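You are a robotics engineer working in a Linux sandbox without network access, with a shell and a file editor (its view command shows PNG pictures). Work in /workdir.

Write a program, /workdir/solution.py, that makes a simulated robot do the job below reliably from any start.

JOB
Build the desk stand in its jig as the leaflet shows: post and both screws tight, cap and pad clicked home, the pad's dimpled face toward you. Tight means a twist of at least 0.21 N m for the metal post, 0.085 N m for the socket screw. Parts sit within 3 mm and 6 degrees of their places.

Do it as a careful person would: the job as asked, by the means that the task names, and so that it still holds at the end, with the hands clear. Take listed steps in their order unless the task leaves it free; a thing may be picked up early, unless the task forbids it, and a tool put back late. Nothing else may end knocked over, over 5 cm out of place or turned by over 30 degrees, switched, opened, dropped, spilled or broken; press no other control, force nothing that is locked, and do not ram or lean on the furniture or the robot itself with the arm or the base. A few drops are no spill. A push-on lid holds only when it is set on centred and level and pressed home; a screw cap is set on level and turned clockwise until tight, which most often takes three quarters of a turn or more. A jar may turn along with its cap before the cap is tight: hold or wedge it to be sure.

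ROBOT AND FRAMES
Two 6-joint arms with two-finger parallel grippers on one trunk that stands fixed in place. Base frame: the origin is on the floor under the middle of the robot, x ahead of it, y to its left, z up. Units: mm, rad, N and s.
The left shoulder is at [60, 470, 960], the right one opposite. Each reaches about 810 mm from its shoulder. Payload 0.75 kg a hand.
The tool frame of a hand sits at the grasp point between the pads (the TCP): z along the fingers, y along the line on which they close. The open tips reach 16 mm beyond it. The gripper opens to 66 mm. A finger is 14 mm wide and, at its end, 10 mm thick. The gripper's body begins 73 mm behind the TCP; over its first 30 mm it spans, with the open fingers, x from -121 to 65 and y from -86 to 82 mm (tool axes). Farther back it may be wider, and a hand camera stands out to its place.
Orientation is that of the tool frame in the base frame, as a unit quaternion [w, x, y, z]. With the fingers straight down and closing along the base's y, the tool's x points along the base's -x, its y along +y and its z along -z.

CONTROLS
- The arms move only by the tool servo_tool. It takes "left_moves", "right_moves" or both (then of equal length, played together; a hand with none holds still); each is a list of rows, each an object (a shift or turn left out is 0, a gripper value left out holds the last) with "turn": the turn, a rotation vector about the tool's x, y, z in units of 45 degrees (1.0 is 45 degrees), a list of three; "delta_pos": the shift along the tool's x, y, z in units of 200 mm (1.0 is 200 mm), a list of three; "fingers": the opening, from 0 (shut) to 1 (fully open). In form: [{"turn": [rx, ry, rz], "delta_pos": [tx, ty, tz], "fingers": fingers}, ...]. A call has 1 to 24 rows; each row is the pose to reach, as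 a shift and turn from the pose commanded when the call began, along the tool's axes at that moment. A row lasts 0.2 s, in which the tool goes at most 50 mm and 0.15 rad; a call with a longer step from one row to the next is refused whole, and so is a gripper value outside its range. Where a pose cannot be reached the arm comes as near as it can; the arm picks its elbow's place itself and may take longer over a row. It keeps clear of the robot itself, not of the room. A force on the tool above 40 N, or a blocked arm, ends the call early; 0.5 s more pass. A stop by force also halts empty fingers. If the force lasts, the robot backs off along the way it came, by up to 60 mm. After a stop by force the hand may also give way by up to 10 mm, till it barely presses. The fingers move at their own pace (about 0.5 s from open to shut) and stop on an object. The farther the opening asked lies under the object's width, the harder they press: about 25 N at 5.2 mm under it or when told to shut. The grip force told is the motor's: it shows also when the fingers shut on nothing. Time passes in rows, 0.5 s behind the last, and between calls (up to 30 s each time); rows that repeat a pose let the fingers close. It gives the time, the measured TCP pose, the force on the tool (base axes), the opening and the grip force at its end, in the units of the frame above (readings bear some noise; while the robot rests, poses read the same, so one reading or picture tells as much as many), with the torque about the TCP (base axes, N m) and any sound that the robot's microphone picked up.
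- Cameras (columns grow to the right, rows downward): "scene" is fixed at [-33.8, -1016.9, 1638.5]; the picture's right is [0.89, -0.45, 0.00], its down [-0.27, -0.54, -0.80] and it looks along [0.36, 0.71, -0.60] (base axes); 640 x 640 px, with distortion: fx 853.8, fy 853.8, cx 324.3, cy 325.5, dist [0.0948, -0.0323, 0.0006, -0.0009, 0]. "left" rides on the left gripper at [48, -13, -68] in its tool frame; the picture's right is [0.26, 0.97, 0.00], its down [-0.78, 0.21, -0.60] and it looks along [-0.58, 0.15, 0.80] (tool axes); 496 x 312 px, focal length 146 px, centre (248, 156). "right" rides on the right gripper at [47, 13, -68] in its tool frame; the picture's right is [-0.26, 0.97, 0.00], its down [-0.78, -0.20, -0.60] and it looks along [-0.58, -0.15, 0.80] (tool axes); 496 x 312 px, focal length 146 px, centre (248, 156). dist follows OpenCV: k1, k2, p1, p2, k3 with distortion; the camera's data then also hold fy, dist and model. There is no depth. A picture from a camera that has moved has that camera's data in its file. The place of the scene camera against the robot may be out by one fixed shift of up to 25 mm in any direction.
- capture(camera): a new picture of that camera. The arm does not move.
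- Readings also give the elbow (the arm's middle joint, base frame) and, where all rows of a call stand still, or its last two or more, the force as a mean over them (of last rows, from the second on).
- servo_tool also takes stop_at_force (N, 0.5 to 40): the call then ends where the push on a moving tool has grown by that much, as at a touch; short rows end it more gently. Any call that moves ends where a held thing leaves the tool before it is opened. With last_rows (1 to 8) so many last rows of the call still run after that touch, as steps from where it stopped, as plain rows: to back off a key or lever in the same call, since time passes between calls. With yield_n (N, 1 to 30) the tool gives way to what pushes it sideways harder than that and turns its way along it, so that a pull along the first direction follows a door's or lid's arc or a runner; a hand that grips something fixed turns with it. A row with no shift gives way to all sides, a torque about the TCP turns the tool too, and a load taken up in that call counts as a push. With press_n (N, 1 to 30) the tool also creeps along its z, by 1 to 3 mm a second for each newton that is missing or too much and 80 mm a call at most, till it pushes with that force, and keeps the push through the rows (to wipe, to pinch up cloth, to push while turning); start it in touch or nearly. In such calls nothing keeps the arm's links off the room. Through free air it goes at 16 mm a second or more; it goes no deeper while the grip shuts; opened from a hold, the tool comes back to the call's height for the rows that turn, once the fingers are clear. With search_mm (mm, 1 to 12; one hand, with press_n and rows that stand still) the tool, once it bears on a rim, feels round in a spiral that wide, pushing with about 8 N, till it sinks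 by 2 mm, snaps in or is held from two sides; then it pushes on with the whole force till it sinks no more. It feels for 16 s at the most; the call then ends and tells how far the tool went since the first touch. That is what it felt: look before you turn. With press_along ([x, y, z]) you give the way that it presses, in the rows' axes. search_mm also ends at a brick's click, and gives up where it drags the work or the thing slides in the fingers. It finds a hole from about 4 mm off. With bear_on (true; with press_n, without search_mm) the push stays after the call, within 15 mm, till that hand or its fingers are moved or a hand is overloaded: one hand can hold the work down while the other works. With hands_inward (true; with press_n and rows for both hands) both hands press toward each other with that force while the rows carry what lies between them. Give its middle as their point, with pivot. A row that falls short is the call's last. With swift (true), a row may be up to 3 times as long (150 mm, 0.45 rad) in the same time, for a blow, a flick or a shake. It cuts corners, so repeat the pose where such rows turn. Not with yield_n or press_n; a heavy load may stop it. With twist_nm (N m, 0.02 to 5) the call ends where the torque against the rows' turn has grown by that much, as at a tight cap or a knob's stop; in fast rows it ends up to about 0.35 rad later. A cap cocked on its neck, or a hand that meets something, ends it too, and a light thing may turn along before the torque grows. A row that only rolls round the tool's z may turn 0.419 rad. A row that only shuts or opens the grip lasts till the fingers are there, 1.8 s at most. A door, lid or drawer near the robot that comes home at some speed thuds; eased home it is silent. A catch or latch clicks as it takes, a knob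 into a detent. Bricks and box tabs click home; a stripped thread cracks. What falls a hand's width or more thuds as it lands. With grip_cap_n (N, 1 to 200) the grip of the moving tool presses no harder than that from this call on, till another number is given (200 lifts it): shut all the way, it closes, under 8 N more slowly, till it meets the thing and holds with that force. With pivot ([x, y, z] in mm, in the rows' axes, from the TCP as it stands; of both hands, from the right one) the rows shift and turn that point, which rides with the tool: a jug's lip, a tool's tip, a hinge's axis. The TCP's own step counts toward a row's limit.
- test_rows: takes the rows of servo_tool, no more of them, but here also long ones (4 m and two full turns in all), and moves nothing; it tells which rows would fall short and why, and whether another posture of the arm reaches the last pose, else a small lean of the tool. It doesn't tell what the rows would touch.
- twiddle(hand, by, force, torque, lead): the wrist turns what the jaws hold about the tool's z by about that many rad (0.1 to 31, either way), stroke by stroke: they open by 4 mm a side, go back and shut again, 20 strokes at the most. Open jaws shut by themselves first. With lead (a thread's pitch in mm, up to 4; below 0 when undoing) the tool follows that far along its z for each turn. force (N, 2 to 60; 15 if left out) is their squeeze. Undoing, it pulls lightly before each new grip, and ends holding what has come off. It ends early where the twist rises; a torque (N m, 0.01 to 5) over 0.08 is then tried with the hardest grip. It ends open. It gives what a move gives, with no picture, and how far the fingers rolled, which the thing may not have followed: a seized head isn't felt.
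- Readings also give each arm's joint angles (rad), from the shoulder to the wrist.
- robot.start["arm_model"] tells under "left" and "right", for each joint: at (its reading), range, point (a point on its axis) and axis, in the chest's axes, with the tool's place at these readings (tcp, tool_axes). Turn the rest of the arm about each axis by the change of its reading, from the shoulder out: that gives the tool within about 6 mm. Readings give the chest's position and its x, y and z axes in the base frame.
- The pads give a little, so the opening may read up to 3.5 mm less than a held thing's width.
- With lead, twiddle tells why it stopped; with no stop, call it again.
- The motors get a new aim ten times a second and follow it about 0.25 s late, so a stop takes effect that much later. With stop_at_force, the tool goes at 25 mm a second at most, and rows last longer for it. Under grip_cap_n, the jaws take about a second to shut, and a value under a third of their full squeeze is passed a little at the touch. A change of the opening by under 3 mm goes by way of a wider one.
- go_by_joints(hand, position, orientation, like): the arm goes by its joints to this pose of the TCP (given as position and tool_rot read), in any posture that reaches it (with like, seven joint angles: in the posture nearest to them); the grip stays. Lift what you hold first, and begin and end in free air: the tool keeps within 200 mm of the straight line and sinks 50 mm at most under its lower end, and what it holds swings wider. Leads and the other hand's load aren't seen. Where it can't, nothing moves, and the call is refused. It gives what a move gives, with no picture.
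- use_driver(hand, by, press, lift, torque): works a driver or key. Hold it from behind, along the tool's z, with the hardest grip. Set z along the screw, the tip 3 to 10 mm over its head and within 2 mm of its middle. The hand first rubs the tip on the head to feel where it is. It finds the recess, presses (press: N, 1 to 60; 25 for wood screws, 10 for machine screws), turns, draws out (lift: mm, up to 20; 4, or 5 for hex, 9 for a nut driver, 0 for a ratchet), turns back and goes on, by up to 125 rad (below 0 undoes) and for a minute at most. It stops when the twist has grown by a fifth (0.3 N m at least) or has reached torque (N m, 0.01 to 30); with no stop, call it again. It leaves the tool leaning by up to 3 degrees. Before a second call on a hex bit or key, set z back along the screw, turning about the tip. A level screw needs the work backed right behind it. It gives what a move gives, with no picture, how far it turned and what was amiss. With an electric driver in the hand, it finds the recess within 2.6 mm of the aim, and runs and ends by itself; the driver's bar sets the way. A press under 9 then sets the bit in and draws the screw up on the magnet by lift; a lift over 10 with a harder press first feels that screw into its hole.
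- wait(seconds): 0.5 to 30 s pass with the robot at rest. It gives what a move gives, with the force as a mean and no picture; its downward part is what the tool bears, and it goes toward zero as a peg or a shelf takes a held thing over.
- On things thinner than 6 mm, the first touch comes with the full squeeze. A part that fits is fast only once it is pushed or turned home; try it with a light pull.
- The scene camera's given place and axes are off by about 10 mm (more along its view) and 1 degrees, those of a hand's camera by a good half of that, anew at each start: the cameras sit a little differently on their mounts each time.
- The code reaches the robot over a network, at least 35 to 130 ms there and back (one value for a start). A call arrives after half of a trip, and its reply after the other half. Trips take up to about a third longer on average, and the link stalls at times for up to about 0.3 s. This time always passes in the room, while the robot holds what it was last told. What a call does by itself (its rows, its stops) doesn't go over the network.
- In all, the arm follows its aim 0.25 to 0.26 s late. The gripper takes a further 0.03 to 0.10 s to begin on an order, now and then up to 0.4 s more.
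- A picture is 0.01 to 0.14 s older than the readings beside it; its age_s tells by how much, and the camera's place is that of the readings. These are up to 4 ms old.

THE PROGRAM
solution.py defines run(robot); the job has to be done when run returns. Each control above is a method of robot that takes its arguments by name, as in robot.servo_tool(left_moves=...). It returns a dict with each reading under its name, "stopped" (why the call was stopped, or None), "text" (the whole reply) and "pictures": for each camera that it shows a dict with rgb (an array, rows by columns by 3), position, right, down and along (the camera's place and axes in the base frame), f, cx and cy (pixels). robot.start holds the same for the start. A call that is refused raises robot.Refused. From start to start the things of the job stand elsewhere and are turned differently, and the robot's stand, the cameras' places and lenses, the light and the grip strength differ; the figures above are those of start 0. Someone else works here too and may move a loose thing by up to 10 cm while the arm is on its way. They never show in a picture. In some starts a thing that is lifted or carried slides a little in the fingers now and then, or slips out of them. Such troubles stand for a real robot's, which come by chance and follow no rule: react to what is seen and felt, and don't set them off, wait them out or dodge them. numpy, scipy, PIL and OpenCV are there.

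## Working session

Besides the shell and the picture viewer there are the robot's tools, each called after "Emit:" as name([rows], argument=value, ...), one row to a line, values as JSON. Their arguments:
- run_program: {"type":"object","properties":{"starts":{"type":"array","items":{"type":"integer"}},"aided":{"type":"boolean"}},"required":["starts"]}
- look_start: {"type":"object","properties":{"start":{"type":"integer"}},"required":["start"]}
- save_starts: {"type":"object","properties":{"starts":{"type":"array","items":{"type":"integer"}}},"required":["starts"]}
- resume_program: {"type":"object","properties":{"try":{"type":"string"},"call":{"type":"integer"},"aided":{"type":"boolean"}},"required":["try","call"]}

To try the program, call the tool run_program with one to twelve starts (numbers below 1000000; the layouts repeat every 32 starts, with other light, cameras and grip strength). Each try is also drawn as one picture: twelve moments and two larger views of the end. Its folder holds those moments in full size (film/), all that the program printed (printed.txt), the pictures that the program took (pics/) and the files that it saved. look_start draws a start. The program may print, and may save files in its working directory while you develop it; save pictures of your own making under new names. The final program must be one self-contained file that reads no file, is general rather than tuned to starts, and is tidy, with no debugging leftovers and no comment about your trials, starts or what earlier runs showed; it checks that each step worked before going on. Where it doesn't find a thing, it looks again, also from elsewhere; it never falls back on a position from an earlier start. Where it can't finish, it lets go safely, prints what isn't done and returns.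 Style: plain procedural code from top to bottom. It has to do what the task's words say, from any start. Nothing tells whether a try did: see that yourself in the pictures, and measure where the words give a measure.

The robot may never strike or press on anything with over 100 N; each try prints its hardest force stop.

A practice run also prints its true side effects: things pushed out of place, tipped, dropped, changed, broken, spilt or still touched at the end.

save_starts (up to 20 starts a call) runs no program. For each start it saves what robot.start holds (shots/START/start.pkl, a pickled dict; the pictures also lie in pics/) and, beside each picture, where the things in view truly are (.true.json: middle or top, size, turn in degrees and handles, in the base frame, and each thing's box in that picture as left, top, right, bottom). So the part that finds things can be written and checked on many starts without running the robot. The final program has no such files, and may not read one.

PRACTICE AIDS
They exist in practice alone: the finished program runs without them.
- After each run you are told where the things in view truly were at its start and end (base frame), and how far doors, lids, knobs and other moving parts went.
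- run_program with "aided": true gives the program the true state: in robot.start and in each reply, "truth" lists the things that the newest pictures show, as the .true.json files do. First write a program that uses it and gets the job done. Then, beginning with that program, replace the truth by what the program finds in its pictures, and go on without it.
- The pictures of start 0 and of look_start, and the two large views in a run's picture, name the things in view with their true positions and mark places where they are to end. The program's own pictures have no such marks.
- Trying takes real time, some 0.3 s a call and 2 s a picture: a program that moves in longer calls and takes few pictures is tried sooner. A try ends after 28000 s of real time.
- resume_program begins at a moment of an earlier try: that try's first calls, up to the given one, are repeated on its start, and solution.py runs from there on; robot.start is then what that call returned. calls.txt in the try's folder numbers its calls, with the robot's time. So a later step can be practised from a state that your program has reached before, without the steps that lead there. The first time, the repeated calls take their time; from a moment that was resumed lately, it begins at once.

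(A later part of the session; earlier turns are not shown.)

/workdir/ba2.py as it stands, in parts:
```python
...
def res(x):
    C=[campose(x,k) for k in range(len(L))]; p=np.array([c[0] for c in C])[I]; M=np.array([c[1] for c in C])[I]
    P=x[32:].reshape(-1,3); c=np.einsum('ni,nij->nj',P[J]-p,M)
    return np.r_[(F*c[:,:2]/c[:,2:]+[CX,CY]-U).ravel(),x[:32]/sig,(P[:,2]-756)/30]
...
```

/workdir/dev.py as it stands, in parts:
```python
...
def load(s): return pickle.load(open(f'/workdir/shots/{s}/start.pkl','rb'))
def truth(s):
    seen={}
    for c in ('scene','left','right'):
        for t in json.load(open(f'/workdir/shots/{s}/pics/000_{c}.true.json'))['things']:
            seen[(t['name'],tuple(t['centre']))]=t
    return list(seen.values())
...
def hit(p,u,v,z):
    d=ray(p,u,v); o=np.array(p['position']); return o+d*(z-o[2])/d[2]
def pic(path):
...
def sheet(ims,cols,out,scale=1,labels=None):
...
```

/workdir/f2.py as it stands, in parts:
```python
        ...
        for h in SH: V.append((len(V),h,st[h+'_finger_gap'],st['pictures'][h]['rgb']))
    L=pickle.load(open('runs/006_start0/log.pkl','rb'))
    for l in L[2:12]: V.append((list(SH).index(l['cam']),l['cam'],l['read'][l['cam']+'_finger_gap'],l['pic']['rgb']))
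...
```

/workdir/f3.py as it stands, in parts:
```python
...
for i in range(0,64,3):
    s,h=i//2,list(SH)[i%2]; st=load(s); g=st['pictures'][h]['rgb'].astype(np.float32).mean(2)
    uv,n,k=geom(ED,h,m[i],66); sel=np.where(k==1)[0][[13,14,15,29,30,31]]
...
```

View /workdir/v/a.png

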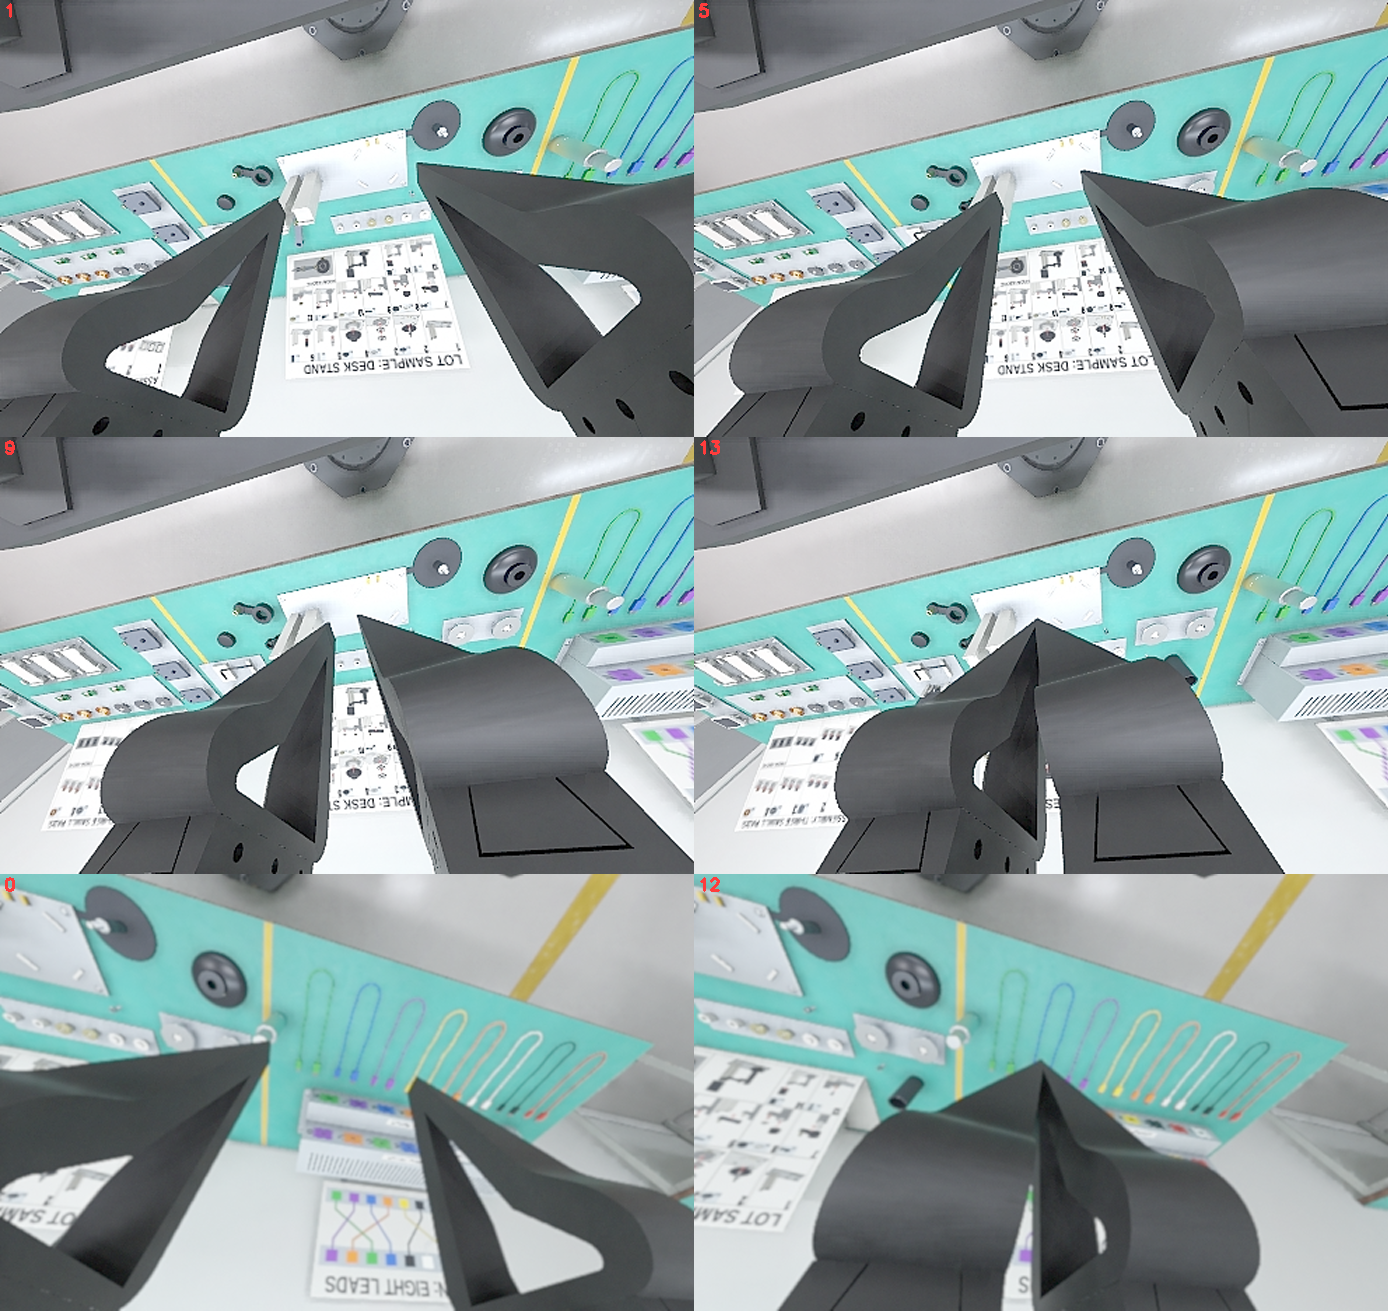

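```bash
mkdir -p /workdir/src; cd /workdir/src; cat > p1_geometry.py <<'E'
"""Builds the desk stand of the leaflet in its jig.

The hand cameras are matched against edge models of the parts. One Kalman filter holds the
errors of both arms and the pose of every thing, so a held part and its seat are always
known against each other. Lengths are in mm, angles in rad, poses are 4 x 4 matrices.
"""
import cv2
import numpy as np
from scipy.spatial.transform import Rotation

# ---------------------------------------------------------------- poses

DEG = np.pi / 180
UP = np.array([0., 0., 1.])
DOWN = np.diag([-1., 1., -1.])
FREE = 1e4


def frame(R=np.eye(3), p=(0, 0, 0)):
    T = np.eye(4)
    T[:3, :3], T[:3, 3] = R, p
    return T


def rot_y(a):
    c, s = np.cos(a), np.sin(a)
    return np.array([[c, 0, s], [0, 1, 0], [-s, 0, c]])


def rot_z(a):
    c, s = np.cos(a), np.sin(a)
    return np.array([[c, -s, 0], [s, c, 0], [0, 0, 1]])


def at(x=0., y=0., z=0., yaw=0.):
    return frame(rot_z(yaw), (x, y, z))


def yaw_of(T):
    return np.arctan2(T[1, 0], T[0, 0])


def wrap(a):
    return (a + np.pi) % (2 * np.pi) - np.pi


def invert(T):
    return frame(T[:3, :3].T, -T[:3, 3] @ T[:3, :3])


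def apply(T, points):
    return points @ T[:3, :3].T + T[:3, 3]


def from_twist(d):
    return frame(Rotation.from_rotvec(d[3:]).as_matrix(), d[:3])


def to_twist(T):
    return np.r_[T[:3, 3], Rotation.from_matrix(T[:3, :3]).as_rotvec()]


def adjoint(T):
    A = np.zeros((6, 6))
    A[:3, :3] = A[3:, 3:] = T[:3, :3]
    A[:3, 3:] = np.cross(T[:3, 3], T[:3, :3].T).T
    return A


def spread(side, height, lean, turn):
    """Standard deviations of a pose: mm sideways, mm upward, degrees of lean and of turn."""
    return np.array([side, side, height, lean * DEG, lean * DEG, turn * DEG])


# ---------------------------------------------------------------- the robot

HANDS = ('left', 'right')
OTHER = {'left': 'right', 'right': 'left'}
SIDE = {'left': -1, 'right': 1}
SHOULDER = {'left': np.array([60., 470., 960.]), 'right': np.array([60., -470., 960.])}
UPPER_ARM, FOREARM, WRIST = np.array([60., 0., 300.]), 300., 199.7
JOINT_LOW = np.array([-2.9, -1.7, 0.3, -2.9, 0.15, -2.9])
JOINT_HIGH = np.array([2.9, 1.17, 3.0, 2.9, 2.1, 2.9])
OPENING = 66.
MOUNT = {hand: frame(Rotation.from_matrix([[-.2560 * s, -.7750, -.5778], [.9667, -.2053 * s, -.1530 * s],
                                           [0, -.5977, .8017]]).as_matrix(), (48, 12.9 * s, -67.6))
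         for hand, s in SIDE.items()}
# A finger in tool axes, y counted outward from its gripping face: its hull and its clear edges.
FINGER_HULL = np.array([[7.3, .2, 16.8], [.4, .1, 16.6], [-2.4, .7, 11.6], [9.7, 3.4, 13.9], [18.2, 21.2, -27.4],
                        [-23, 6.3, -46.4], [22, 7.4, -55], [21, 31, -35], [23, 41, -48], [23, 45, -60],
                        [-26, 7, -64], [22, 7, -62]])
FINGER_EDGES = np.array([[[7.3, .25, 16.77], [.43, .15, 16.55], [3, 1, 8]],
                         [[-2.37, .68, 11.63], [-22.96, 6.29, -46.42], [0, 2, 0]],
                         [[9.67, 3.39, 13.85], [18.15, 21.2, -27.43], [10, 4, -15]],
                         [[5.63, 3.61, -13.82], [10.53, 6.2, -39.86], [14, 5, -25]],
                         [[21.98, 7.41, -55.19], [.26, 9.52, -54.76], [10, 8, -62]],
                         [[13.7, 6.67, -45.32], [20.88, 7.58, -53.01], [22, 6, -42]]])


def chain(hand, q):
    """The tool's pose at joint angles q, each joint's axis and a point on it, and the links' directions."""
    s, shoulder = SIDE[hand], SHOULDER[hand]
    R1 = rot_z(s * q[0]) @ rot_y(q[1])
    R3 = R1 @ rot_y(q[2]) @ rot_z(s * q[3])
    R5 = R3 @ rot_y(q[4]) @ rot_z(s * q[5])
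    elbow = shoulder + R1 @ UPPER_ARM
    wrist = elbow + FOREARM * R3[:, 2]
    axes = np.array([s * UP, R1[:, 1], R1[:, 1], s * R3[:, 2], R3[:, 1], s * R5[:, 2]])
    points = np.array([shoulder, shoulder, elbow, wrist, wrist, wrist])
    links = np.array([(elbow - shoulder) / FOREARM, R3[:, 2], R5[:, 2], R5[:, 0]])
    return frame(R5, wrist + WRIST * R5[:, 2]), axes, points, links


def joints_for(hand, T):
    s, R = SIDE[hand], T[:3, :3]
    w = T[:3, 3] - WRIST * R[:, 2] - SHOULDER[hand]
    upper, crook = np.linalg.norm(UPPER_ARM), np.arctan2(UPPER_ARM[0], UPPER_ARM[2])
    bend = np.arccos(np.clip((w @ w - upper ** 2 - FOREARM ** 2) / (2 * upper * FOREARM), -1, 1))
    waist = np.arctan2(w[1], w[0])
    lean = np.arctan2(np.hypot(w[0], w[1]), w[2]) - np.arctan2(FOREARM * np.sin(bend), upper + FOREARM * np.cos(bend))
    M = (rot_z(waist) @ rot_y(lean + bend)).T @ R
    return np.array([s * waist, lean - crook, bend + crook, s * np.arctan2(M[1, 2], M[0, 2]),
                     np.arccos(np.clip(M[2, 2], -1, 1)), s * np.arctan2(M[2, 1], -M[2, 0])])


def stretch(hand, T):
    return np.linalg.norm(T[:3, 3] - WRIST * T[:3, 2] - SHOULDER[hand])


# ---------------------------------------------------------------- the things

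TABLE = 750.
DISC, BLOCK = 0, 1


def disc(x, y, z0, z1, radius, hole=0., edged=True):
    return DISC, x, y, z0, z1, radius, hole, 0., edged


def block(x, y, z0, z1, length, width, yaw=0., edged=True):
    return BLOCK, x, y, z0, z1, length / 2, width / 2, yaw * DEG, edged


def tower(x, length, top):
    return [block(x, 0, 8, top, length, 33.6)] + [block(x, y, top, top + 5.5, length, 4.5) for y in (-14.55, 14.55)]


BOARD_POSTS = -107.5 + 43 * np.arange(6)
SHAPES = {
    'jig': [block(68, 0, 0, 8, 263, 122)] + tower(136.5, 28, 142) + tower(175.5, 20, 158.5)
    + [block(48.6 * np.cos(a * DEG), 48.6 * np.sin(a * DEG), 8, 12, 5.5, 24, a) for a in (45, 135, 225, 315)]
    + [block(x, -52.3, 8, 13, 6, 11) for x in (-9.4, 9.4)],
    'tray': [block(0, 0, 0, 3, 165, 70)] + [s for x in (-47.5, 47.5) for s in (disc(x, 0, 3, 16, 13), disc(x, 0, 16, 21, 6.5))],
    'board': [block(0, 0, 0, 3, 250, 60)] + [disc(x, 0, 3, 16, 7.5) for x in BOARD_POSTS[:4]]
    + [disc(x, 0, 16, 21, 5.3) for x in BOARD_POSTS[:2]] + [disc(x, 0, 3, 17, 8.2, 3.7) for x in BOARD_POSTS[4:]],
    'rack': [block(0, -35, 0, 3, 180, 125)],
    'foot': [disc(0, 0, 0, 2.5, 45), block(0, -50, 0, 2.5, 12, 14), disc(0, 0, 2.5, 34.5, 7.8), disc(0, 0, 34.5, 52, 3.6)],
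    'weight': [disc(0, 0, 0, 6, 28, 8.3)],
    'dome': [disc(0, 0, 0, 4, 45), disc(0, 0, 4, 14, 38, edged=False), disc(0, 0, 14, 24, 26, edged=False),
             disc(0, 0, 24, 33, 19.5, 7.9)],
    'post': [disc(0, 0, 0, 81, 16), disc(0, 0, 81, 111, 10.6)],
    'sleeve': [disc(0, 0, 0, 80, 20, 17.2)],
    'collar': [disc(0, 0, 0, 19, 21, 11.9), block(30, 0, 0, 12, 30, 17.4), disc(50, 0, 0, 12, 12), disc(50, 0, 12, 30.5, 5.1, 3.2)],
    'cap': [disc(0, 0, 0, 11, 19.6), disc(0, 0, 11, 15, 12, edged=False)],
    'nylon': [disc(0, 0, 0, 2, 12, 5.8)],
    'arm': [disc(0, 0, 0, 12, 12, 6), block(40, 0, 0, 12, 66, 17.5), block(80.3, 0, 0, 12, 17.4, 24), disc(89, 0, 0, 12, 12),
            disc(89, 0, 12, 32, 5.1, 3.2)],
    'cup': [disc(0, 0, 0, 5, 11, 3.2)],
    'screw': [disc(0, 0, 0, 12, 3), disc(0, 0, 12, 18, 4.8)],
    'holder': [disc(0, 0, 0, 12, 12, 6), block(15, 0, 0, 12, 14, 17.5), block(34, 0, 0, 3, 24, 24), block(34, 0, 3, 32, 24, 17.5)],
    'pad': [block(0, 0, 19, 123, 86, 8), block(0, 0, 0, 19, 12, 4)],
}
ROUND = ('weight', 'dome', 'post', 'sleeve', 'cap', 'nylon', 'cup', 'screw')


def kind_of(name):
    return name.rstrip('12')


def edge_points(solids, eye, step):
    """Points and directions along the edges that the solids show to an eye."""
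    points, ways, owners = [], [], []

    def line(a, b, owner):
        a, b = np.array(a, float), np.array(b, float)
        length = np.linalg.norm(b - a)
        n = int(length / step + .5)
        if n:
            points.append(a + np.outer((np.arange(n) + .5) / n, b - a))
            ways.append(np.tile((b - a) / length, (n, 1)))
            owners.append(np.full(n, owner))

    for owner, (form, x, y, z0, z1, a, b, yaw, edged) in enumerate(solids):
        if edged and form == DISC:
            for r in (a, b) if b else (a,):
                t = np.linspace(0, 2 * np.pi, max(12, int(2 * np.pi * r / step)), endpoint=False)
                for z in (z0, z1):
                    points.append(np.c_[x + r * np.cos(t), y + r * np.sin(t), np.full(len(t), z)])
                    ways.append(np.c_[-np.sin(t), np.cos(t), 0 * t])
                    owners.append(np.full(len(t), owner))
            away = np.hypot(eye[0] - x, eye[1] - y)
            for s in (-1, 1) if away > 1.05 * a else ():
                t = np.arctan2(eye[1] - y, eye[0] - x) + s * np.arccos(a / away)
                foot = x + a * np.cos(t), y + a * np.sin(t)
                line((*foot, z0), (*foot, z1), owner)
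        elif edged:
            corners = np.array([[a, b], [-a, b], [-a, -b], [a, -b]]) @ rot_z(yaw)[:2, :2].T + [x, y]
            for i in range(4):
                line((*corners[i], z0), (*corners[i], z1), owner)
                for z in (z0, z1):
                    line((*corners[i], z), (*corners[i - 1], z), owner)
    points, ways, owners = np.vstack(points), np.vstack(ways), np.concatenate(owners)
    tops = np.array([s[4] for s in solids])[owners]
    keep = np.ones(len(points), bool)
    for k, solid in enumerate(solids):
        keep &= (owners == k) | (tops > solid[4] + .3) | (clearance([solid], points) > .05)
    return points[keep], ways[keep]


def clearance(solids, points):
    """How far each point lies outside the solids (below zero: inside)."""
    nearest = np.full(points.shape[:-1], FREE)
    for form, x, y, z0, z1, a, b, yaw, _ in solids:
        p = points[..., :2] - [x, y]
        if form == DISC:
            r = np.hypot(p[..., 0], p[..., 1])
            side = np.maximum(r - a, b - r) if b else r - a
        else:
            side = (abs(p @ rot_z(yaw)[:2, :2]) - [a, b]).max(-1)
        nearest = np.minimum(nearest, np.maximum(side, np.maximum(z0 - points[..., 2], points[..., 2] - z1)))
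    return nearest


def hidden(solids, points, eye, grow):
    """Which points the solids, grown a little, hide from an eye."""
    out = np.zeros(len(points), bool)
    sight = eye - points + 1e-9
    for form, x, y, z0, z1, a, b, yaw, _ in solids:
        u, v = (z0 - grow - points[:, 2]) / sight[:, 2], (z1 + grow - points[:, 2]) / sight[:, 2]
        enter, leave = np.maximum(np.minimum(u, v), 0), np.minimum(np.maximum(u, v), 1)
        p, d = points[:, :2] - [x, y], sight[:, :2]
        if form == DISC:
            dd, pd = (d * d).sum(1), (p * d).sum(1)
            half = np.sqrt(np.maximum(pd * pd - dd * ((p * p).sum(1) - (a + grow) ** 2), 0))
            enter, leave = np.maximum(enter, (-pd - half) / dd), np.minimum(leave, (half - pd) / dd)
            hit = leave > enter
            if b:
                hit &= np.maximum(np.hypot(*(p + d * enter[:, None]).T), np.hypot(*(p + d * leave[:, None]).T)) > b - grow
        else:
            R, size = rot_z(yaw)[:2, :2], np.array([a, b]) + grow
            u, v = (-size - p @ R) / (d @ R), (size - p @ R) / (d @ R)
            hit = np.minimum(leave, np.maximum(u, v).min(1)) > np.maximum(enter, np.minimum(u, v).max(1))
        out |= hit
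    return out


def extent(solids):
    """The middle and the radius of a ball round the solids."""
    ends = np.array([[x + sx * reach, y + sy * reach, z] for form, x, y, z0, z1, a, b, _, _ in solids
                     for reach in [np.hypot(a, b) if form == BLOCK else a]
                     for sx, sy in ((1, 0), (-1, 0), (0, 1), (0, -1)) for z in (z0, z1)])
    middle = (ends.min(0) + ends.max(0)) / 2
    return middle, np.linalg.norm(ends - middle, axis=1).max()


BALL = {kind: extent(solids) for kind, solids in SHAPES.items()}


E
cat > p2_filter.py <<'E'
# ---------------------------------------------------------------- what is known, and how well

NAMES = ('jig', 'tray', 'board', 'rack', 'foot', 'weight1', 'weight2', 'dome', 'post', 'sleeve', 'collar', 'cap',
         'nylon1', 'nylon2', 'arm', 'cup1', 'cup2', 'screw1', 'screw2', 'holder', 'pad')
# The errors of an arm: joint offsets, play in the joints, sag (joint, link that loads it), the camera's seat.
SAG = ((1, 0), (1, 1), (1, 2), (2, 1), (2, 2), (3, 2), (4, 2), (3, 3), (4, 3), (5, 3))
PLAY = .17 * DEG
ARM_SPREAD = np.r_[np.array([1.2, 1.2, 1.2, 2, 2, 2]) * DEG, [PLAY] * 6,
                   np.array([.6, .7, .4, .6, .5, 1.2, 1.2, .4, .4, .4]) * DEG, spread(5, 6.5, .5, .5)]
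ARM_SIZE = len(ARM_SPREAD)
SLOT = {hand: i * ARM_SIZE + np.arange(ARM_SIZE) for i, hand in enumerate(HANDS)}
SLOT.update({name: 2 * ARM_SIZE + 6 * i + np.arange(6) for i, name in enumerate(NAMES)})
SIZE = 2 * ARM_SIZE + 6 * len(NAMES)

state = {}
things = {}


def begin(robot):
    things.clear()
    state.clear()
    state.update(robot=robot, reply=robot.start, random=np.random.default_rng(0),
                 errors={hand: np.zeros(ARM_SIZE) for hand in HANDS}, joints={hand: np.zeros(6) for hand in HANDS},
                 cov=np.diag(np.r_[ARM_SPREAD, ARM_SPREAD, np.zeros(6 * len(NAMES))] ** 2))
    take_reply(robot.start)


def take_reply(reply):
    state['reply'] = reply
    for hand in HANDS:
        w, x, y, z = reply[hand + '_tool_rot']
        set_joints(hand, joints_for(hand, frame(Rotation.from_quat([x, y, z, w]).as_matrix(), reply[hand + '_position'])))
    return reply


def gap_of(hand):
    return state['reply'][hand + '_finger_gap']


def set_joints(hand, q):
    """Notes new joint readings; the play of each joint that moved is unknown again."""
    kept = np.exp(-.25 * ((q - state['joints'][hand]) / PLAY) ** 2)
    slots, cov = SLOT[hand][6:12], state['cov']
    cov[slots] *= kept[:, None]
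    cov[:, slots] *= kept
    cov[slots, slots] += PLAY ** 2 * (1 - kept ** 2)
    state['errors'][hand][6:12] *= kept
    state['joints'][hand] = q


def error_basis(hand, q):
    _, axes, _, links = chain(hand, q)
    moments = axes @ np.cross(UP, links).T
    basis = np.c_[np.eye(6), np.eye(6), np.zeros((6, len(SAG)))]
    for k, (joint, link) in enumerate(SAG):
        basis[joint, 12 + k] = moments[joint, link]
    return basis


def locate(name):
    """The true pose of a hand, a thing or the room (None), and how it hangs on the filter's state."""
    J = np.zeros((6, SIZE))
    if name is None:
        return np.eye(4), J
    if name in HANDS:
        q = state['joints'][name]
        basis = error_basis(name, q)
        T, axes, points, _ = chain(name, q + basis @ state['errors'][name][:-6])
        J[:, SLOT[name][:-6]] = np.c_[np.cross(points, axes), axes].T @ basis
        return T, J
    T, J = locate(things[name]['on'])
    T = T @ things[name]['pose']
    J[:, SLOT[name]] = adjoint(T)
    return T, J


def pose_of(name):
    return pose_of(things[name]['on']) @ things[name]['pose'] if name in things else locate(name)[0]


def camera_seat(hand):
    d = state['errors'][hand][-6:]
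    return frame(from_twist(d)[:3, :3] @ MOUNT[hand][:3, :3], MOUNT[hand][:3, 3] + d[:3])


def locate_camera(hand):
    T, J = locate(hand)
    seat = camera_seat(hand)
    J[:, SLOT[hand][-6:]] = adjoint(T @ frame(p=seat[:3, 3]))
    return T @ seat, J


def correct(J, information, twist):
    """Kalman step for a measured twist that hangs on the state by J."""
    PJ = state['cov'] @ J.T
    gain = PJ @ np.linalg.solve(np.eye(6) + information @ J @ PJ, information)
    change, cov = gain @ twist, state['cov'] - gain @ PJ.T
    state['cov'] = (cov + cov.T) / 2
    for hand in HANDS:
        state['errors'][hand] += change[SLOT[hand]]
    for name, thing in things.items():
        thing['pose'] = thing['pose'] @ from_twist(change[SLOT[name]])


def loosen(name, deviations, axes=np.eye(4)):
    """Adds doubt to a thing's pose, given in axes that are placed in the thing's own frame."""
    A = adjoint(axes)
    state['cov'][np.ix_(SLOT[name], SLOT[name])] += A @ np.diag(deviations ** 2) @ A.T


def put(name, on, pose, deviations):
    """Starts a thing afresh at a pose on another one."""
    things[name] = {'on': on, 'pose': pose}
    state['cov'][SLOT[name]] = 0
    state['cov'][:, SLOT[name]] = 0
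    loosen(name, deviations)


def hand_over(name, on):
    """From now on the thing rides on another one, or on a hand, or on the room."""
    (T, J), (base, base_J) = locate(name), locate(on)
    A = np.eye(SIZE)
    A[SLOT[name]] = adjoint(invert(T)) @ (J - base_J)
    state['cov'] = A @ state['cov'] @ A.T
    things[name] = {'on': on, 'pose': invert(base) @ T}


def pin(name, spot, base, place, deviations):
    """Tells the filter that a spot of a thing lies at a place of its base, within the deviations."""
    (T, J), (B, base_J) = locate(name), locate(base)
    T, B = T @ spot, B @ place
    correct(adjoint(invert(B)) @ (J - base_J), np.diag(deviations ** -2.), -to_twist(invert(B) @ T))


def doubt(name, base, spot=np.eye(4)):
    """Standard deviations of a spot of a thing against its base."""
    (T, J), (_, base_J) = locate(name), locate(base)
    J = adjoint(invert(T @ spot)) @ (J - base_J)
    return np.sqrt(np.diag(J @ state['cov'] @ J.T))


E
cat > p3_sight.py <<'E'
# ---------------------------------------------------------------- seeing

def project(view, points):
    """Pixels of points given in the camera's frame."""
    return view['f'] * points[..., :2] / np.maximum(points[..., 2:], 1) + view['centre']


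def sample(image, pixels, way=cv2.INTER_LINEAR):
    pixels = pixels.astype(np.float32)
    return cv2.remap(image, pixels[..., 0], pixels[..., 1], way, borderMode=cv2.BORDER_REPLICATE)


def finger_points(points, side, gap):
    return (points + [0, gap / 2, 0]) * [1, side, 1]


def view_from(hand, picture):
    """A picture made ready for matching: its gradients, its thin edges and the pixels free of the fingers."""
    axes = Rotation.from_matrix(np.array([picture['right'], picture['down'], picture['along']]).T).as_matrix()
    view = {'hand': hand, 'rgb': picture['rgb'], 'gap': gap_of(hand), 'f': picture['f'],
            'centre': np.array([picture['cx'], picture['cy']]) - .5,
            'joints': joints_for(hand, frame(axes, picture['position']) @ invert(MOUNT[hand]))}
    smooth = cv2.GaussianBlur(255 * (picture['rgb'].astype(np.float32) / 255) ** .8, (0, 0), .7)
    gx, gy = view['gradient'] = cv2.Sobel(smooth, -1, 1, 0) / 8, cv2.Sobel(smooth, -1, 0, 1) / 8
    double = np.dstack([(gx * gx - gy * gy).mean(2), 2 * (gx * gy).mean(2)])
    strength, angle = np.hypot(double[..., 0], double[..., 1]) ** .5, np.arctan2(double[..., 1], double[..., 0]) / 2
    grid, step = np.dstack(np.mgrid[:angle.shape[0], :angle.shape[1]][::-1]), np.dstack([np.cos(angle), np.sin(angle)])
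    ridge = (strength > 2) & (strength >= sample(strength, grid + step)) & (strength >= sample(strength, grid - step))
    covered = np.zeros(angle.shape, np.uint8)
    for side in (-1, 1):
        hull = project(view, apply(invert(camera_seat(hand)), finger_points(FINGER_HULL, side, view['gap'])))
        cv2.fillConvexPoly(covered, cv2.convexHull(hull.round().astype(np.int32)), 1)
    view['free'] = cv2.dilate(covered, np.ones((5, 5))) == 0
    view['edges'] = (double * (view['free'] * ridge / (strength * (strength + 8) + 1e-6))[..., None]).astype(np.float32)
    return view


def snapshot(hand):
    view = view_from(hand, state['robot'].capture(camera=hand)['pictures'][hand])
    set_joints(hand, view['joints'])
    return view


def finger_outline(view, seat):
    """Pixels along the clear edges of the open fingers, their outward normals, and which are the long ones."""
    pixels, normals, long = [], [], []
    for side in (-1, 1):
        near = side == SIDE[view['hand']]
        for k, edge in enumerate(FINGER_EDGES):
            if near and k == 3:
                continue
            a, b, inner = apply(invert(seat), finger_points(edge, side, view['gap']))
            share = (.25 if near else .6) if k == 4 else 1
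            line = project(view, a + np.outer(np.linspace(0, share, 16 if k else 4), b - a))
            normal = (line[-1] - line[0])[::-1] * [-1, 1] / np.linalg.norm(line[-1] - line[0])
            pixels.append(line)
            normals += [normal * np.sign(normal @ (line[0] - project(view, inner)))] * len(line)
            long += [k < 3] * len(line)
    return np.vstack(pixels), np.array(normals), np.array(long)


def seat_camera(view):
    """Finds how the camera sits on its hand from the outline of the fingers."""
    hand = view['hand']
    grey = cv2.GaussianBlur(view['rgb'].astype(np.float32).mean(2), (0, 0), .6)
    flat = cv2.GaussianBlur(np.clip(grey, 30, 90), (0, 0), 2)
    place = frame(p=MOUNT[hand][:3, 3])

    def outline(d):
        return finger_outline(view, place @ from_twist(d) @ invert(place) @ MOUNT[hand])

    def contrast(d):
        pixels, normals, long = outline(d)
        return (sample(flat, (pixels + 4 * normals)[None, long]) - sample(flat, (pixels - 4 * normals)[None, long])).mean()

    d = np.zeros(6)
    for step, n in ((4, 3), (2, 1), (1, 1)):
        d = max((d + np.r_[shift * step, 0, 0, 0] for shift in np.mgrid[-n:n + 1, -n:n + 1, -n:n + 1].reshape(3, -1).T), key=contrast)
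    prior = np.diag(ARM_SPREAD[-6:] ** -2.)
    for reach in (7, 5, 4, 3, 3, 2, 2):
        pixels, normals, _ = outline(d)
        steps = np.arange(-reach - 1, reach + 1.01, .25)
        profile = sample(grey, pixels[:, None] + steps[:, None] * normals[:, None])
        rise, steps = profile[:, 4:] - profile[:, :-4], steps[2:-2]
        merit = rise * (sample(grey, pixels[:, None] + (steps[:, None] - 3) * normals[:, None]) < 80)
        best = merit.argmax(1)
        peak = np.maximum(rise - rise[np.arange(len(best)), best, None] / 2, 0) * (abs(steps - steps[best, None]) < 2.1)
        offset = (peak * steps).sum(1) / (peak.sum(1) + 1e-9)
        inside = ((pixels > 5) & (pixels < np.array(grey.shape[::-1]) - 6)).all(1)
        weight = inside * (merit.max(1) > 12) / (1 + (3 * offset / reach) ** 2) ** 2
        H = np.array([((outline(d + 1e-4 * e)[0] - pixels) * normals).sum(1) / 1e-4 for e in np.eye(6)]).T
        information = H.T @ (H * weight[:, None])
        d = d + np.linalg.solve(information + prior, H.T @ (weight * offset) - prior @ d)
    state['errors'][hand][-6:] = d
    state['cov'][np.ix_(SLOT[hand][-6:], SLOT[hand][-6:])] = (
        np.linalg.inv(information + prior) + np.diag(spread(.3, .4, .1, .1) ** 2))


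def visible_edges(view, camera, name, pose, margin=2.):
    """The edge points of a thing that the view shows: points, their directions and their weights."""
    solids, (middle, radius) = SHAPES[kind_of(name)], BALL[kind_of(name)]
    seen = invert(camera) @ pose
    eye = invert(seen)[:3, 3]
    distance = np.linalg.norm(eye - middle)
    step = max(1.2, distance / 75, radius / 40)
    points, ways = edge_points(solids, eye, step)
    ahead = apply(seen, points)
    pixels = project(view, ahead)
    keep = (ahead[:, 2] > 20) & ((pixels > 4) & (pixels < np.array(view['free'].shape[::-1]) - 5)).all(1)
    keep[keep] = view['free'][tuple(pixels[keep].round().astype(int).T[::-1])]
    keep[keep] = ~hidden(solids, points[keep], eye, -.15)
    for other in things:
        if other != name and keep.any():
            into = invert(pose_of(other)) @ pose
            other_middle, other_radius = BALL[kind_of(other)]
            way = apply(invert(into), other_middle) - eye
            along = np.clip(way @ (middle - eye) / distance ** 2, 0, 1)
            if np.linalg.norm(way - along * (middle - eye)) < other_radius + radius:
                grow = margin if {things[other]['on'], things.get(name, {}).get('on')} & set(HANDS) else -.15
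                keep[keep] = ~hidden(SHAPES[kind_of(other)], apply(into, points[keep]), apply(into, eye), grow)
    points, ways = points[keep], ways[keep]
    length = np.linalg.norm(project(view, apply(seen, points + step * ways)) - pixels[keep], axis=1)
    return points, ways, np.minimum(length / 1.8, 1)


def edge_layout(view, seen, points, ways):
    """Pixels and normals of edge points, and how the pixels move with a twist of the thing."""
    ahead = apply(seen, points)
    pixels = project(view, ahead)
    lens = np.zeros((len(points), 2, 3))
    lens[:, 0, 0] = lens[:, 1, 1] = 1
    lens[:, :, 2] = -ahead[:, :2] / ahead[:, 2:]
    lens = (lens * view['f'] / ahead[:, 2, None, None]) @ seen[:3, :3]
    along = np.einsum('nij,nj->ni', lens, ways)
    normals = along[:, ::-1] * [-1, 1] / (np.linalg.norm(along, axis=1, keepdims=True) + 1e-9)
    return pixels, normals, np.concatenate([lens, np.cross(points[:, None], lens)], axis=2)


def doubled(normals):
    return np.stack([normals[..., 0] ** 2 - normals[..., 1] ** 2, 2 * normals[..., 0] * normals[..., 1]], axis=-1)


def widened(edges, blur):
    edges = cv2.GaussianBlur(edges, (0, 0), blur) * (2.5 * blur)
    return edges / np.maximum(1, np.hypot(edges[..., :1], edges[..., 1:]))


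def edge_offsets(view, pixels, normals, width):
    """How far along its normal the nearest fitting edge lies from each pixel, and how clear it is."""
    steps = np.arange(-np.ceil(5 * width + 2), np.ceil(5 * width + 2) + 1) / 2
    gx, gy = (sample(g, pixels[:, None] + steps[:, None] * normals[:, None], cv2.INTER_CUBIC) for g in view['gradient'])
    nx, ny = normals[:, 0, None, None], normals[:, 1, None, None]
    along, across = np.sqrt(((gx * nx + gy * ny) ** 2).mean(2)), np.sqrt(((gy * nx - gx * ny) ** 2).mean(2))
    middle = along[:, 1:-1]
    peak = (middle > along[:, :-2]) & (middle >= along[:, 2:]) & (across[:, 1:-1] < .6 * middle) & (middle > 2)
    merit = peak * middle / (middle + 20) * np.exp(-.5 * (steps[1:-1] / (width + .4)) ** 2)
    best, rows = merit.argmax(1), np.arange(len(pixels))
    a, b, c = (along[rows, best + k] for k in range(3))
    return steps[best + 1] + .25 * (a - c) / np.minimum(a - 2 * b + c, -1e-6), peak[rows, best] * b / (b + 8)


def search(view, seen, edges, cov):
    """The twist, within the doubt, that lays the edge points best on the picture's edges."""
    random = state['random']
    points, ways, weights = (e[::len(edges[0]) // 130 + 1] for e in edges)
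    pixels, normals, motion = edge_layout(view, seen, points, ways)
    values, vectors = np.linalg.eigh(cov)
    root = vectors * np.sqrt(np.maximum(values, 0))
    effect = np.einsum('ni,nij->nj', normals, motion) @ root * np.sqrt(weights / weights.sum())[:, None]
    _, sizes, basis = np.linalg.svd(effect, full_matrices=False)
    root, sizes = (root @ basis.T)[:, sizes > .5], sizes[sizes > .5]
    if not len(sizes):
        return np.zeros(6)
    count = int(np.clip(30 * np.prod(np.maximum(sizes, 1)), 200, 3000))
    trials = random.normal(0, 1.3, (count, len(sizes)))
    blur = np.clip(sizes[0] / 4, 1.2, 4)
    for _ in range(4):
        moved = pixels + (motion.reshape(-1, 6) @ root @ trials.T).T.reshape(len(trials), -1, 2)
        fit = (sample(widened(view['edges'], blur), moved) * doubled(normals)).sum(2) @ weights / weights.sum()
        best = trials[np.argsort(.004 * (trials ** 2).sum(1) - fit)[:24]]
        trials = np.vstack([best] + [best + random.normal(0, 1, best.shape) * np.minimum(.7 * blur / sizes, .6) for _ in range(14)])
        blur = max(.9, .65 * blur)
    return root @ best[0]


def match(view, camera, name, pose, cov):
    """Fits a thing's edges to a view. Gives the twist to the fit, its information, its support and its size."""
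    edges = visible_edges(view, camera, name, pose)
    if edges[2].sum() < 8:
        return None
    twist = search(view, invert(camera) @ pose, edges, cov)
    points, ways, weights = visible_edges(view, camera, name, pose @ from_twist(twist))
    if weights.sum() < 8:
        return None
    for width in (1.1, .9, .7, .6, .6):
        pixels, normals, motion = edge_layout(view, invert(camera) @ pose @ from_twist(twist), points, ways)
        offsets, clear = edge_offsets(view, pixels, normals, width)
        H = np.einsum('ni,nij->nj', normals, motion)
        weight = weights * clear / (1 + (offsets / (1.3 * width)) ** 2) ** 2
        information, pull = H.T @ (H * weight[:, None]), H.T @ (weight * (offsets + H @ twist))
        twist = cov @ np.linalg.solve(np.eye(6) + 4 * information @ cov, 4 * pull)
    support = (weights * clear * np.exp(-.5 * (offsets / .8) ** 2)).sum() / weights.sum()
    measured = twist + np.linalg.solve(information + np.diag(spread(100, 100, 200, 200) ** -2.), pull - information @ twist)
    return {'twist': measured, 'fit': twist, 'information': information, 'support': support, 'size': weights.sum()}


def track(view, name, least=.25):
    """Refines a thing's pose, and the arm's errors, by a view. Gives the match, None where it isn't in view."""
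    (camera, camera_J), (pose, J) = locate_camera(view['hand']), locate(name)
    middle, radius = BALL[kind_of(name)]
    way = apply(invert(pose), camera[:3, 3]) - middle
    distance = np.linalg.norm(way)
    if distance > 25 * radius or distance > 450 + radius or apply(invert(camera) @ pose, middle)[2] < -radius:
        return None
    J = adjoint(invert(pose)) @ (J - camera_J)
    # What the edge models themselves are good for: little doubt across the line of sight, more along it.
    slack = np.diag(spread(.15 + distance / 600, .15 + distance / 600, 30 / radius, 20 / radius) ** 2)
    slack[:3, :3] += np.outer(way, way) * (.35 / (radius + 8)) ** 2
    slack = adjoint(frame(p=middle)) @ slack @ adjoint(frame(p=middle)).T
    found = match(view, camera, name, pose, J @ state['cov'] @ J.T + slack)
    if found and found['support'] > least:
        correct(J, np.linalg.solve(np.eye(6) + found['information'] @ slack, found['information']), found['twist'])
    return found


E
cd ..; cat > build.py <<'E'
import glob,sys
src=''.join(open(f).read() for f in sorted(glob.glob('/workdir/src/p*.py')))
open('/workdir/main.py','w').write(src.rstrip()+'\n')
E
cat > dbg.py <<'E'
import numpy as np, cv2, pickle, copy, time
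import main as M
from main import *
from dev import sheet, truth, load
np.set_printoptions(suppress=True,precision=2,linewidth=170)
OFF={'foot plate':('foot',(0,6,-26)),'base dome':('dome',(0,0,-16.5)),'grip sleeve':('sleeve',(0,0,-40)),'metal post':('post',(0,0,-55.5)),'arm collar':('collar',(-20.5,0,-15.25)),'swivel arm':('arm',(-44.5,0,-16)),'pad holder':('holder',(-17,0,-16)),'post cap':('cap',(0,0,-7.5)),'sample charging pad':('pad',(0,0,-61.5)),'steel weight':('weight',(0,0,-3)),'nylon washer':('nylon',(0,0,-1)),'brass cup washer':('cup',(0,0,-2.75)),'socket screw':('screw',(0,0,-9))}
def true_poses(T):
    out=[]
    for t in T:
        if t['name'] in OFF:
            k,o=OFF[t['name']]; P=at(*t['centre'],t['yaw']*DEG)@at(*o); P[2,3]=t['foot_top_z'][0]; out.append((k,P,t['tilt']))
    return out
def overlay(view,names=None,S=3,crop=None,extra=()):
    im=cv2.resize((255*(view['rgb']/255)**.7).astype(np.uint8),None,fx=S,fy=S,interpolation=cv2.INTER_CUBIC)
    cam=locate_camera(view['hand'])[0]
    for n,T in [(n,pose_of(n)) for n in (names or list(things)) if n in things]+list(extra):
        P=visible_edges(view,cam,n,T)[0]
        for u in (project(view,apply(invert(cam)@T,P))+.5)*S-.5: cv2.circle(im,(int(u[0]*8),int(u[1]*8)),7,(255,0,0),-1,cv2.LINE_AA,3)
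    c,_=cv2.findContours((~view['free']).astype(np.uint8),cv2.RETR_LIST,cv2.CHAIN_APPROX_NONE)
    for k in c: cv2.polylines(im,[k*S+S//2],True,(0,80,255),1)
    return im if crop is None else im[crop[1]*S:crop[3]*S,crop[0]*S:crop[2]*S]
class Fake:
    def __init__(s,start): s.start=start
E
cat > t1.py <<'E'
from dbg import *
L=pickle.load(open('runs/006_start0/log.pkl','rb')); st=load(0)
begin(Fake(st)); t=time.time()
for h in HANDS: seat_camera(view_from(h,st['pictures'][h])); print(state['errors'][h][-6:]*[1,1,1,57,57,57],time.time()-t)
rng=np.random.default_rng(1)
th=pickle.load(open('c3w.pkl','rb'))[0]
for n,v in th.items():
    if n=='pad': continue
    put(n,None,at(v[0]+rng.normal()*3,v[1]+rng.normal()*3,TABLE,(v[2]+rng.normal()*2)*DEG),spread(4,.1,.1,0 if kind_of(n) in ROUND else 3))
put('pad','rack',at(0,0,9),spread(1.5,.3,1,1.5))
for i in (0,1):
    put('weight%d'%(i+1),'tray',at(-47.5+95*i,0,16),spread(.6,.2,.1,0)); put('nylon%d'%(i+1),'board',at(BOARD_POSTS[i],0,16),spread(.4,.2,.1,0)); put('cup%d'%(i+1),'board',at(BOARD_POSTS[i+2],0,16),spread(.5,.2,.1,0))
S={}; ims=[]; t=time.time()
for i in list(range(39,13,-2))+list(range(104,77,-2))+list(range(47,76))+list(range(110,130)):
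    l=L[i]; take_reply(l['read']); v=view_from(l['cam'],l['pic']); set_joints(l['cam'],v['joints'])
    for n in things:
        f=track(v,n)
        if f: S.setdefault(n,[]).append(f['support'])
    if i in (39,54,61,72,114,122): ims.append(overlay(v,crop=(100,0,400,190),S=3))
print(time.time()-t)
TP=true_poses(truth(0))
for n in things:
    T=pose_of(n); c=[P for k,P,_ in TP if k==kind_of(n)]
    e=min((T[:3,3]-P[:3,3] for P in c),key=np.linalg.norm) if c else T[:3,3]
    print(n,e,round(yaw_of(T)/DEG,1),doubt(n,None)[:2],len(S[n]),np.percentile(S[n],[0,10,50,90]))
for h in HANDS: print(state['errors'][h][:-6]/DEG,state['errors'][h][-6:])
sheet(ims,2,'v/a.png',scale=.85)
E
export OPENBLAS_NUM_THREADS=1; python build.py; python t1.py
```

```text
[ 1.72  1.64  3.16 -0.14  0.41 -0.14] 0.9874405860900879
[ 1.91 -0.35 -1.04 -0.28 -0.09  0.26] 1.9310100078582764
38.92322826385498
foot [1.81 0.04 0.04] -0.5 [0.51 0.42] 32 [0.49 0.54 0.6  0.68]
dome [ 2.95  0.11 -0.03] 25.7 [0.5  0.52] 27 [0.42 0.5  0.6  0.68]
sleeve [ 5.3  -0.72 -0.23] 35.2 [0.52 0.66] 32 [0.46 0.51 0.62 0.76]
post [ 4.08  0.13 -0.03] 138.1 [0.65 0.49] 21 [0.28 0.36 0.45 0.51]
collar [ 0.03 -1.19 -0.04] -114.1 [0.5  0.51] 26 [0.39 0.54 0.63 0.66]
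arm [ 0.56 -2.86 -0.08] 161.2 [0.51 0.63] 36 [0.38 0.45 0.58 0.62]
holder [-0.44 -1.73  0.  ] 102.6 [0.44 0.61] 25 [0.46 0.49 0.58 0.67]
cap [-1.23 -1.88 -0.03] -167.6 [0.67 0.44] 23 [0.57 0.61 0.69 0.77]
rack [ 587.06 -447.34  750.06] -91.1 [0.59 0.67] 35 [0.39 0.56 0.72 0.8 ]
tray [527.41 177.96 750.21] -91.8 [0.51 0.55] 44 [0.38 0.49 0.59 0.67]
board [560.62 -52.73 750.25] -90.7 [0.52 0.49] 63 [0.37 0.44 0.52 0.66]
screw1 [ 3.91 -0.53 -0.03] 1.4 [0.58 0.6 ] 8 [0.32 0.37 0.4  0.43]
screw2 [ -97.24 -101.27   -0.01] 0.4 [0.51 0.5 ] 15 [0.26 0.33 0.48 0.59]
jig [416.28 -45.6  749.9 ] -90.2 [0.43 0.48] 58 [0.37 0.43 0.58 0.67]
pad [ 1.08 -4.64 -0.55] -90.1 [0.62 0.71] 29 [0.29 0.38 0.51 0.6 ]
weight1 [ 3.65 -0.26 -0.04] -91.8 [0.53 0.58] 29 [0.33 0.36 0.42 0.57]
nylon1 [ 3.33 -0.61 -0.31] -90.7 [0.54 0.51] 19 [0.51 0.53 0.61 0.65]
cup1 [ 2.05 -0.85 -0.19] -90.7 [0.54 0.52] 16 [0.27 0.38 0.51 0.62]
weight2 [ 3.56 -0.74 -0.32] -91.8 [0.51 0.52] 40 [0.32 0.37 0.47 0.63]
nylon2 [ 2.74 -0.81 -0.23] -90.7 [0.54 0.52] 15 [0.47 0.54 0.59 0.64]
cup2 [ 1.42 -1.03 -0.01] -90.7 [0.54 0.53] 13 [0.35 0.37 0.47 0.61]
[ 0.37 -0.23 -0.07 -0.45 -0.95 -0.42  0.09  0.01  0.01 -0.01  0.04 -0.09  0.11  0.32 -0.05 -0.61  0.02  0.3  -0.55  0.01 -0.03 -0.1 ] [ 1.79  1.67  2.72  0.    0.01 -0.  ]
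[ 0.19 -0.41  0.45 -1.3  -0.22 -2.33  0.    0.    0.    0.02  0.    0.    0.15  0.18  0.03 -0.43 -0.26  0.31 -0.44  0.11  0.08 -0.04] [ 1.36  0.12 -1.11 -0.    0.    0.01]
```

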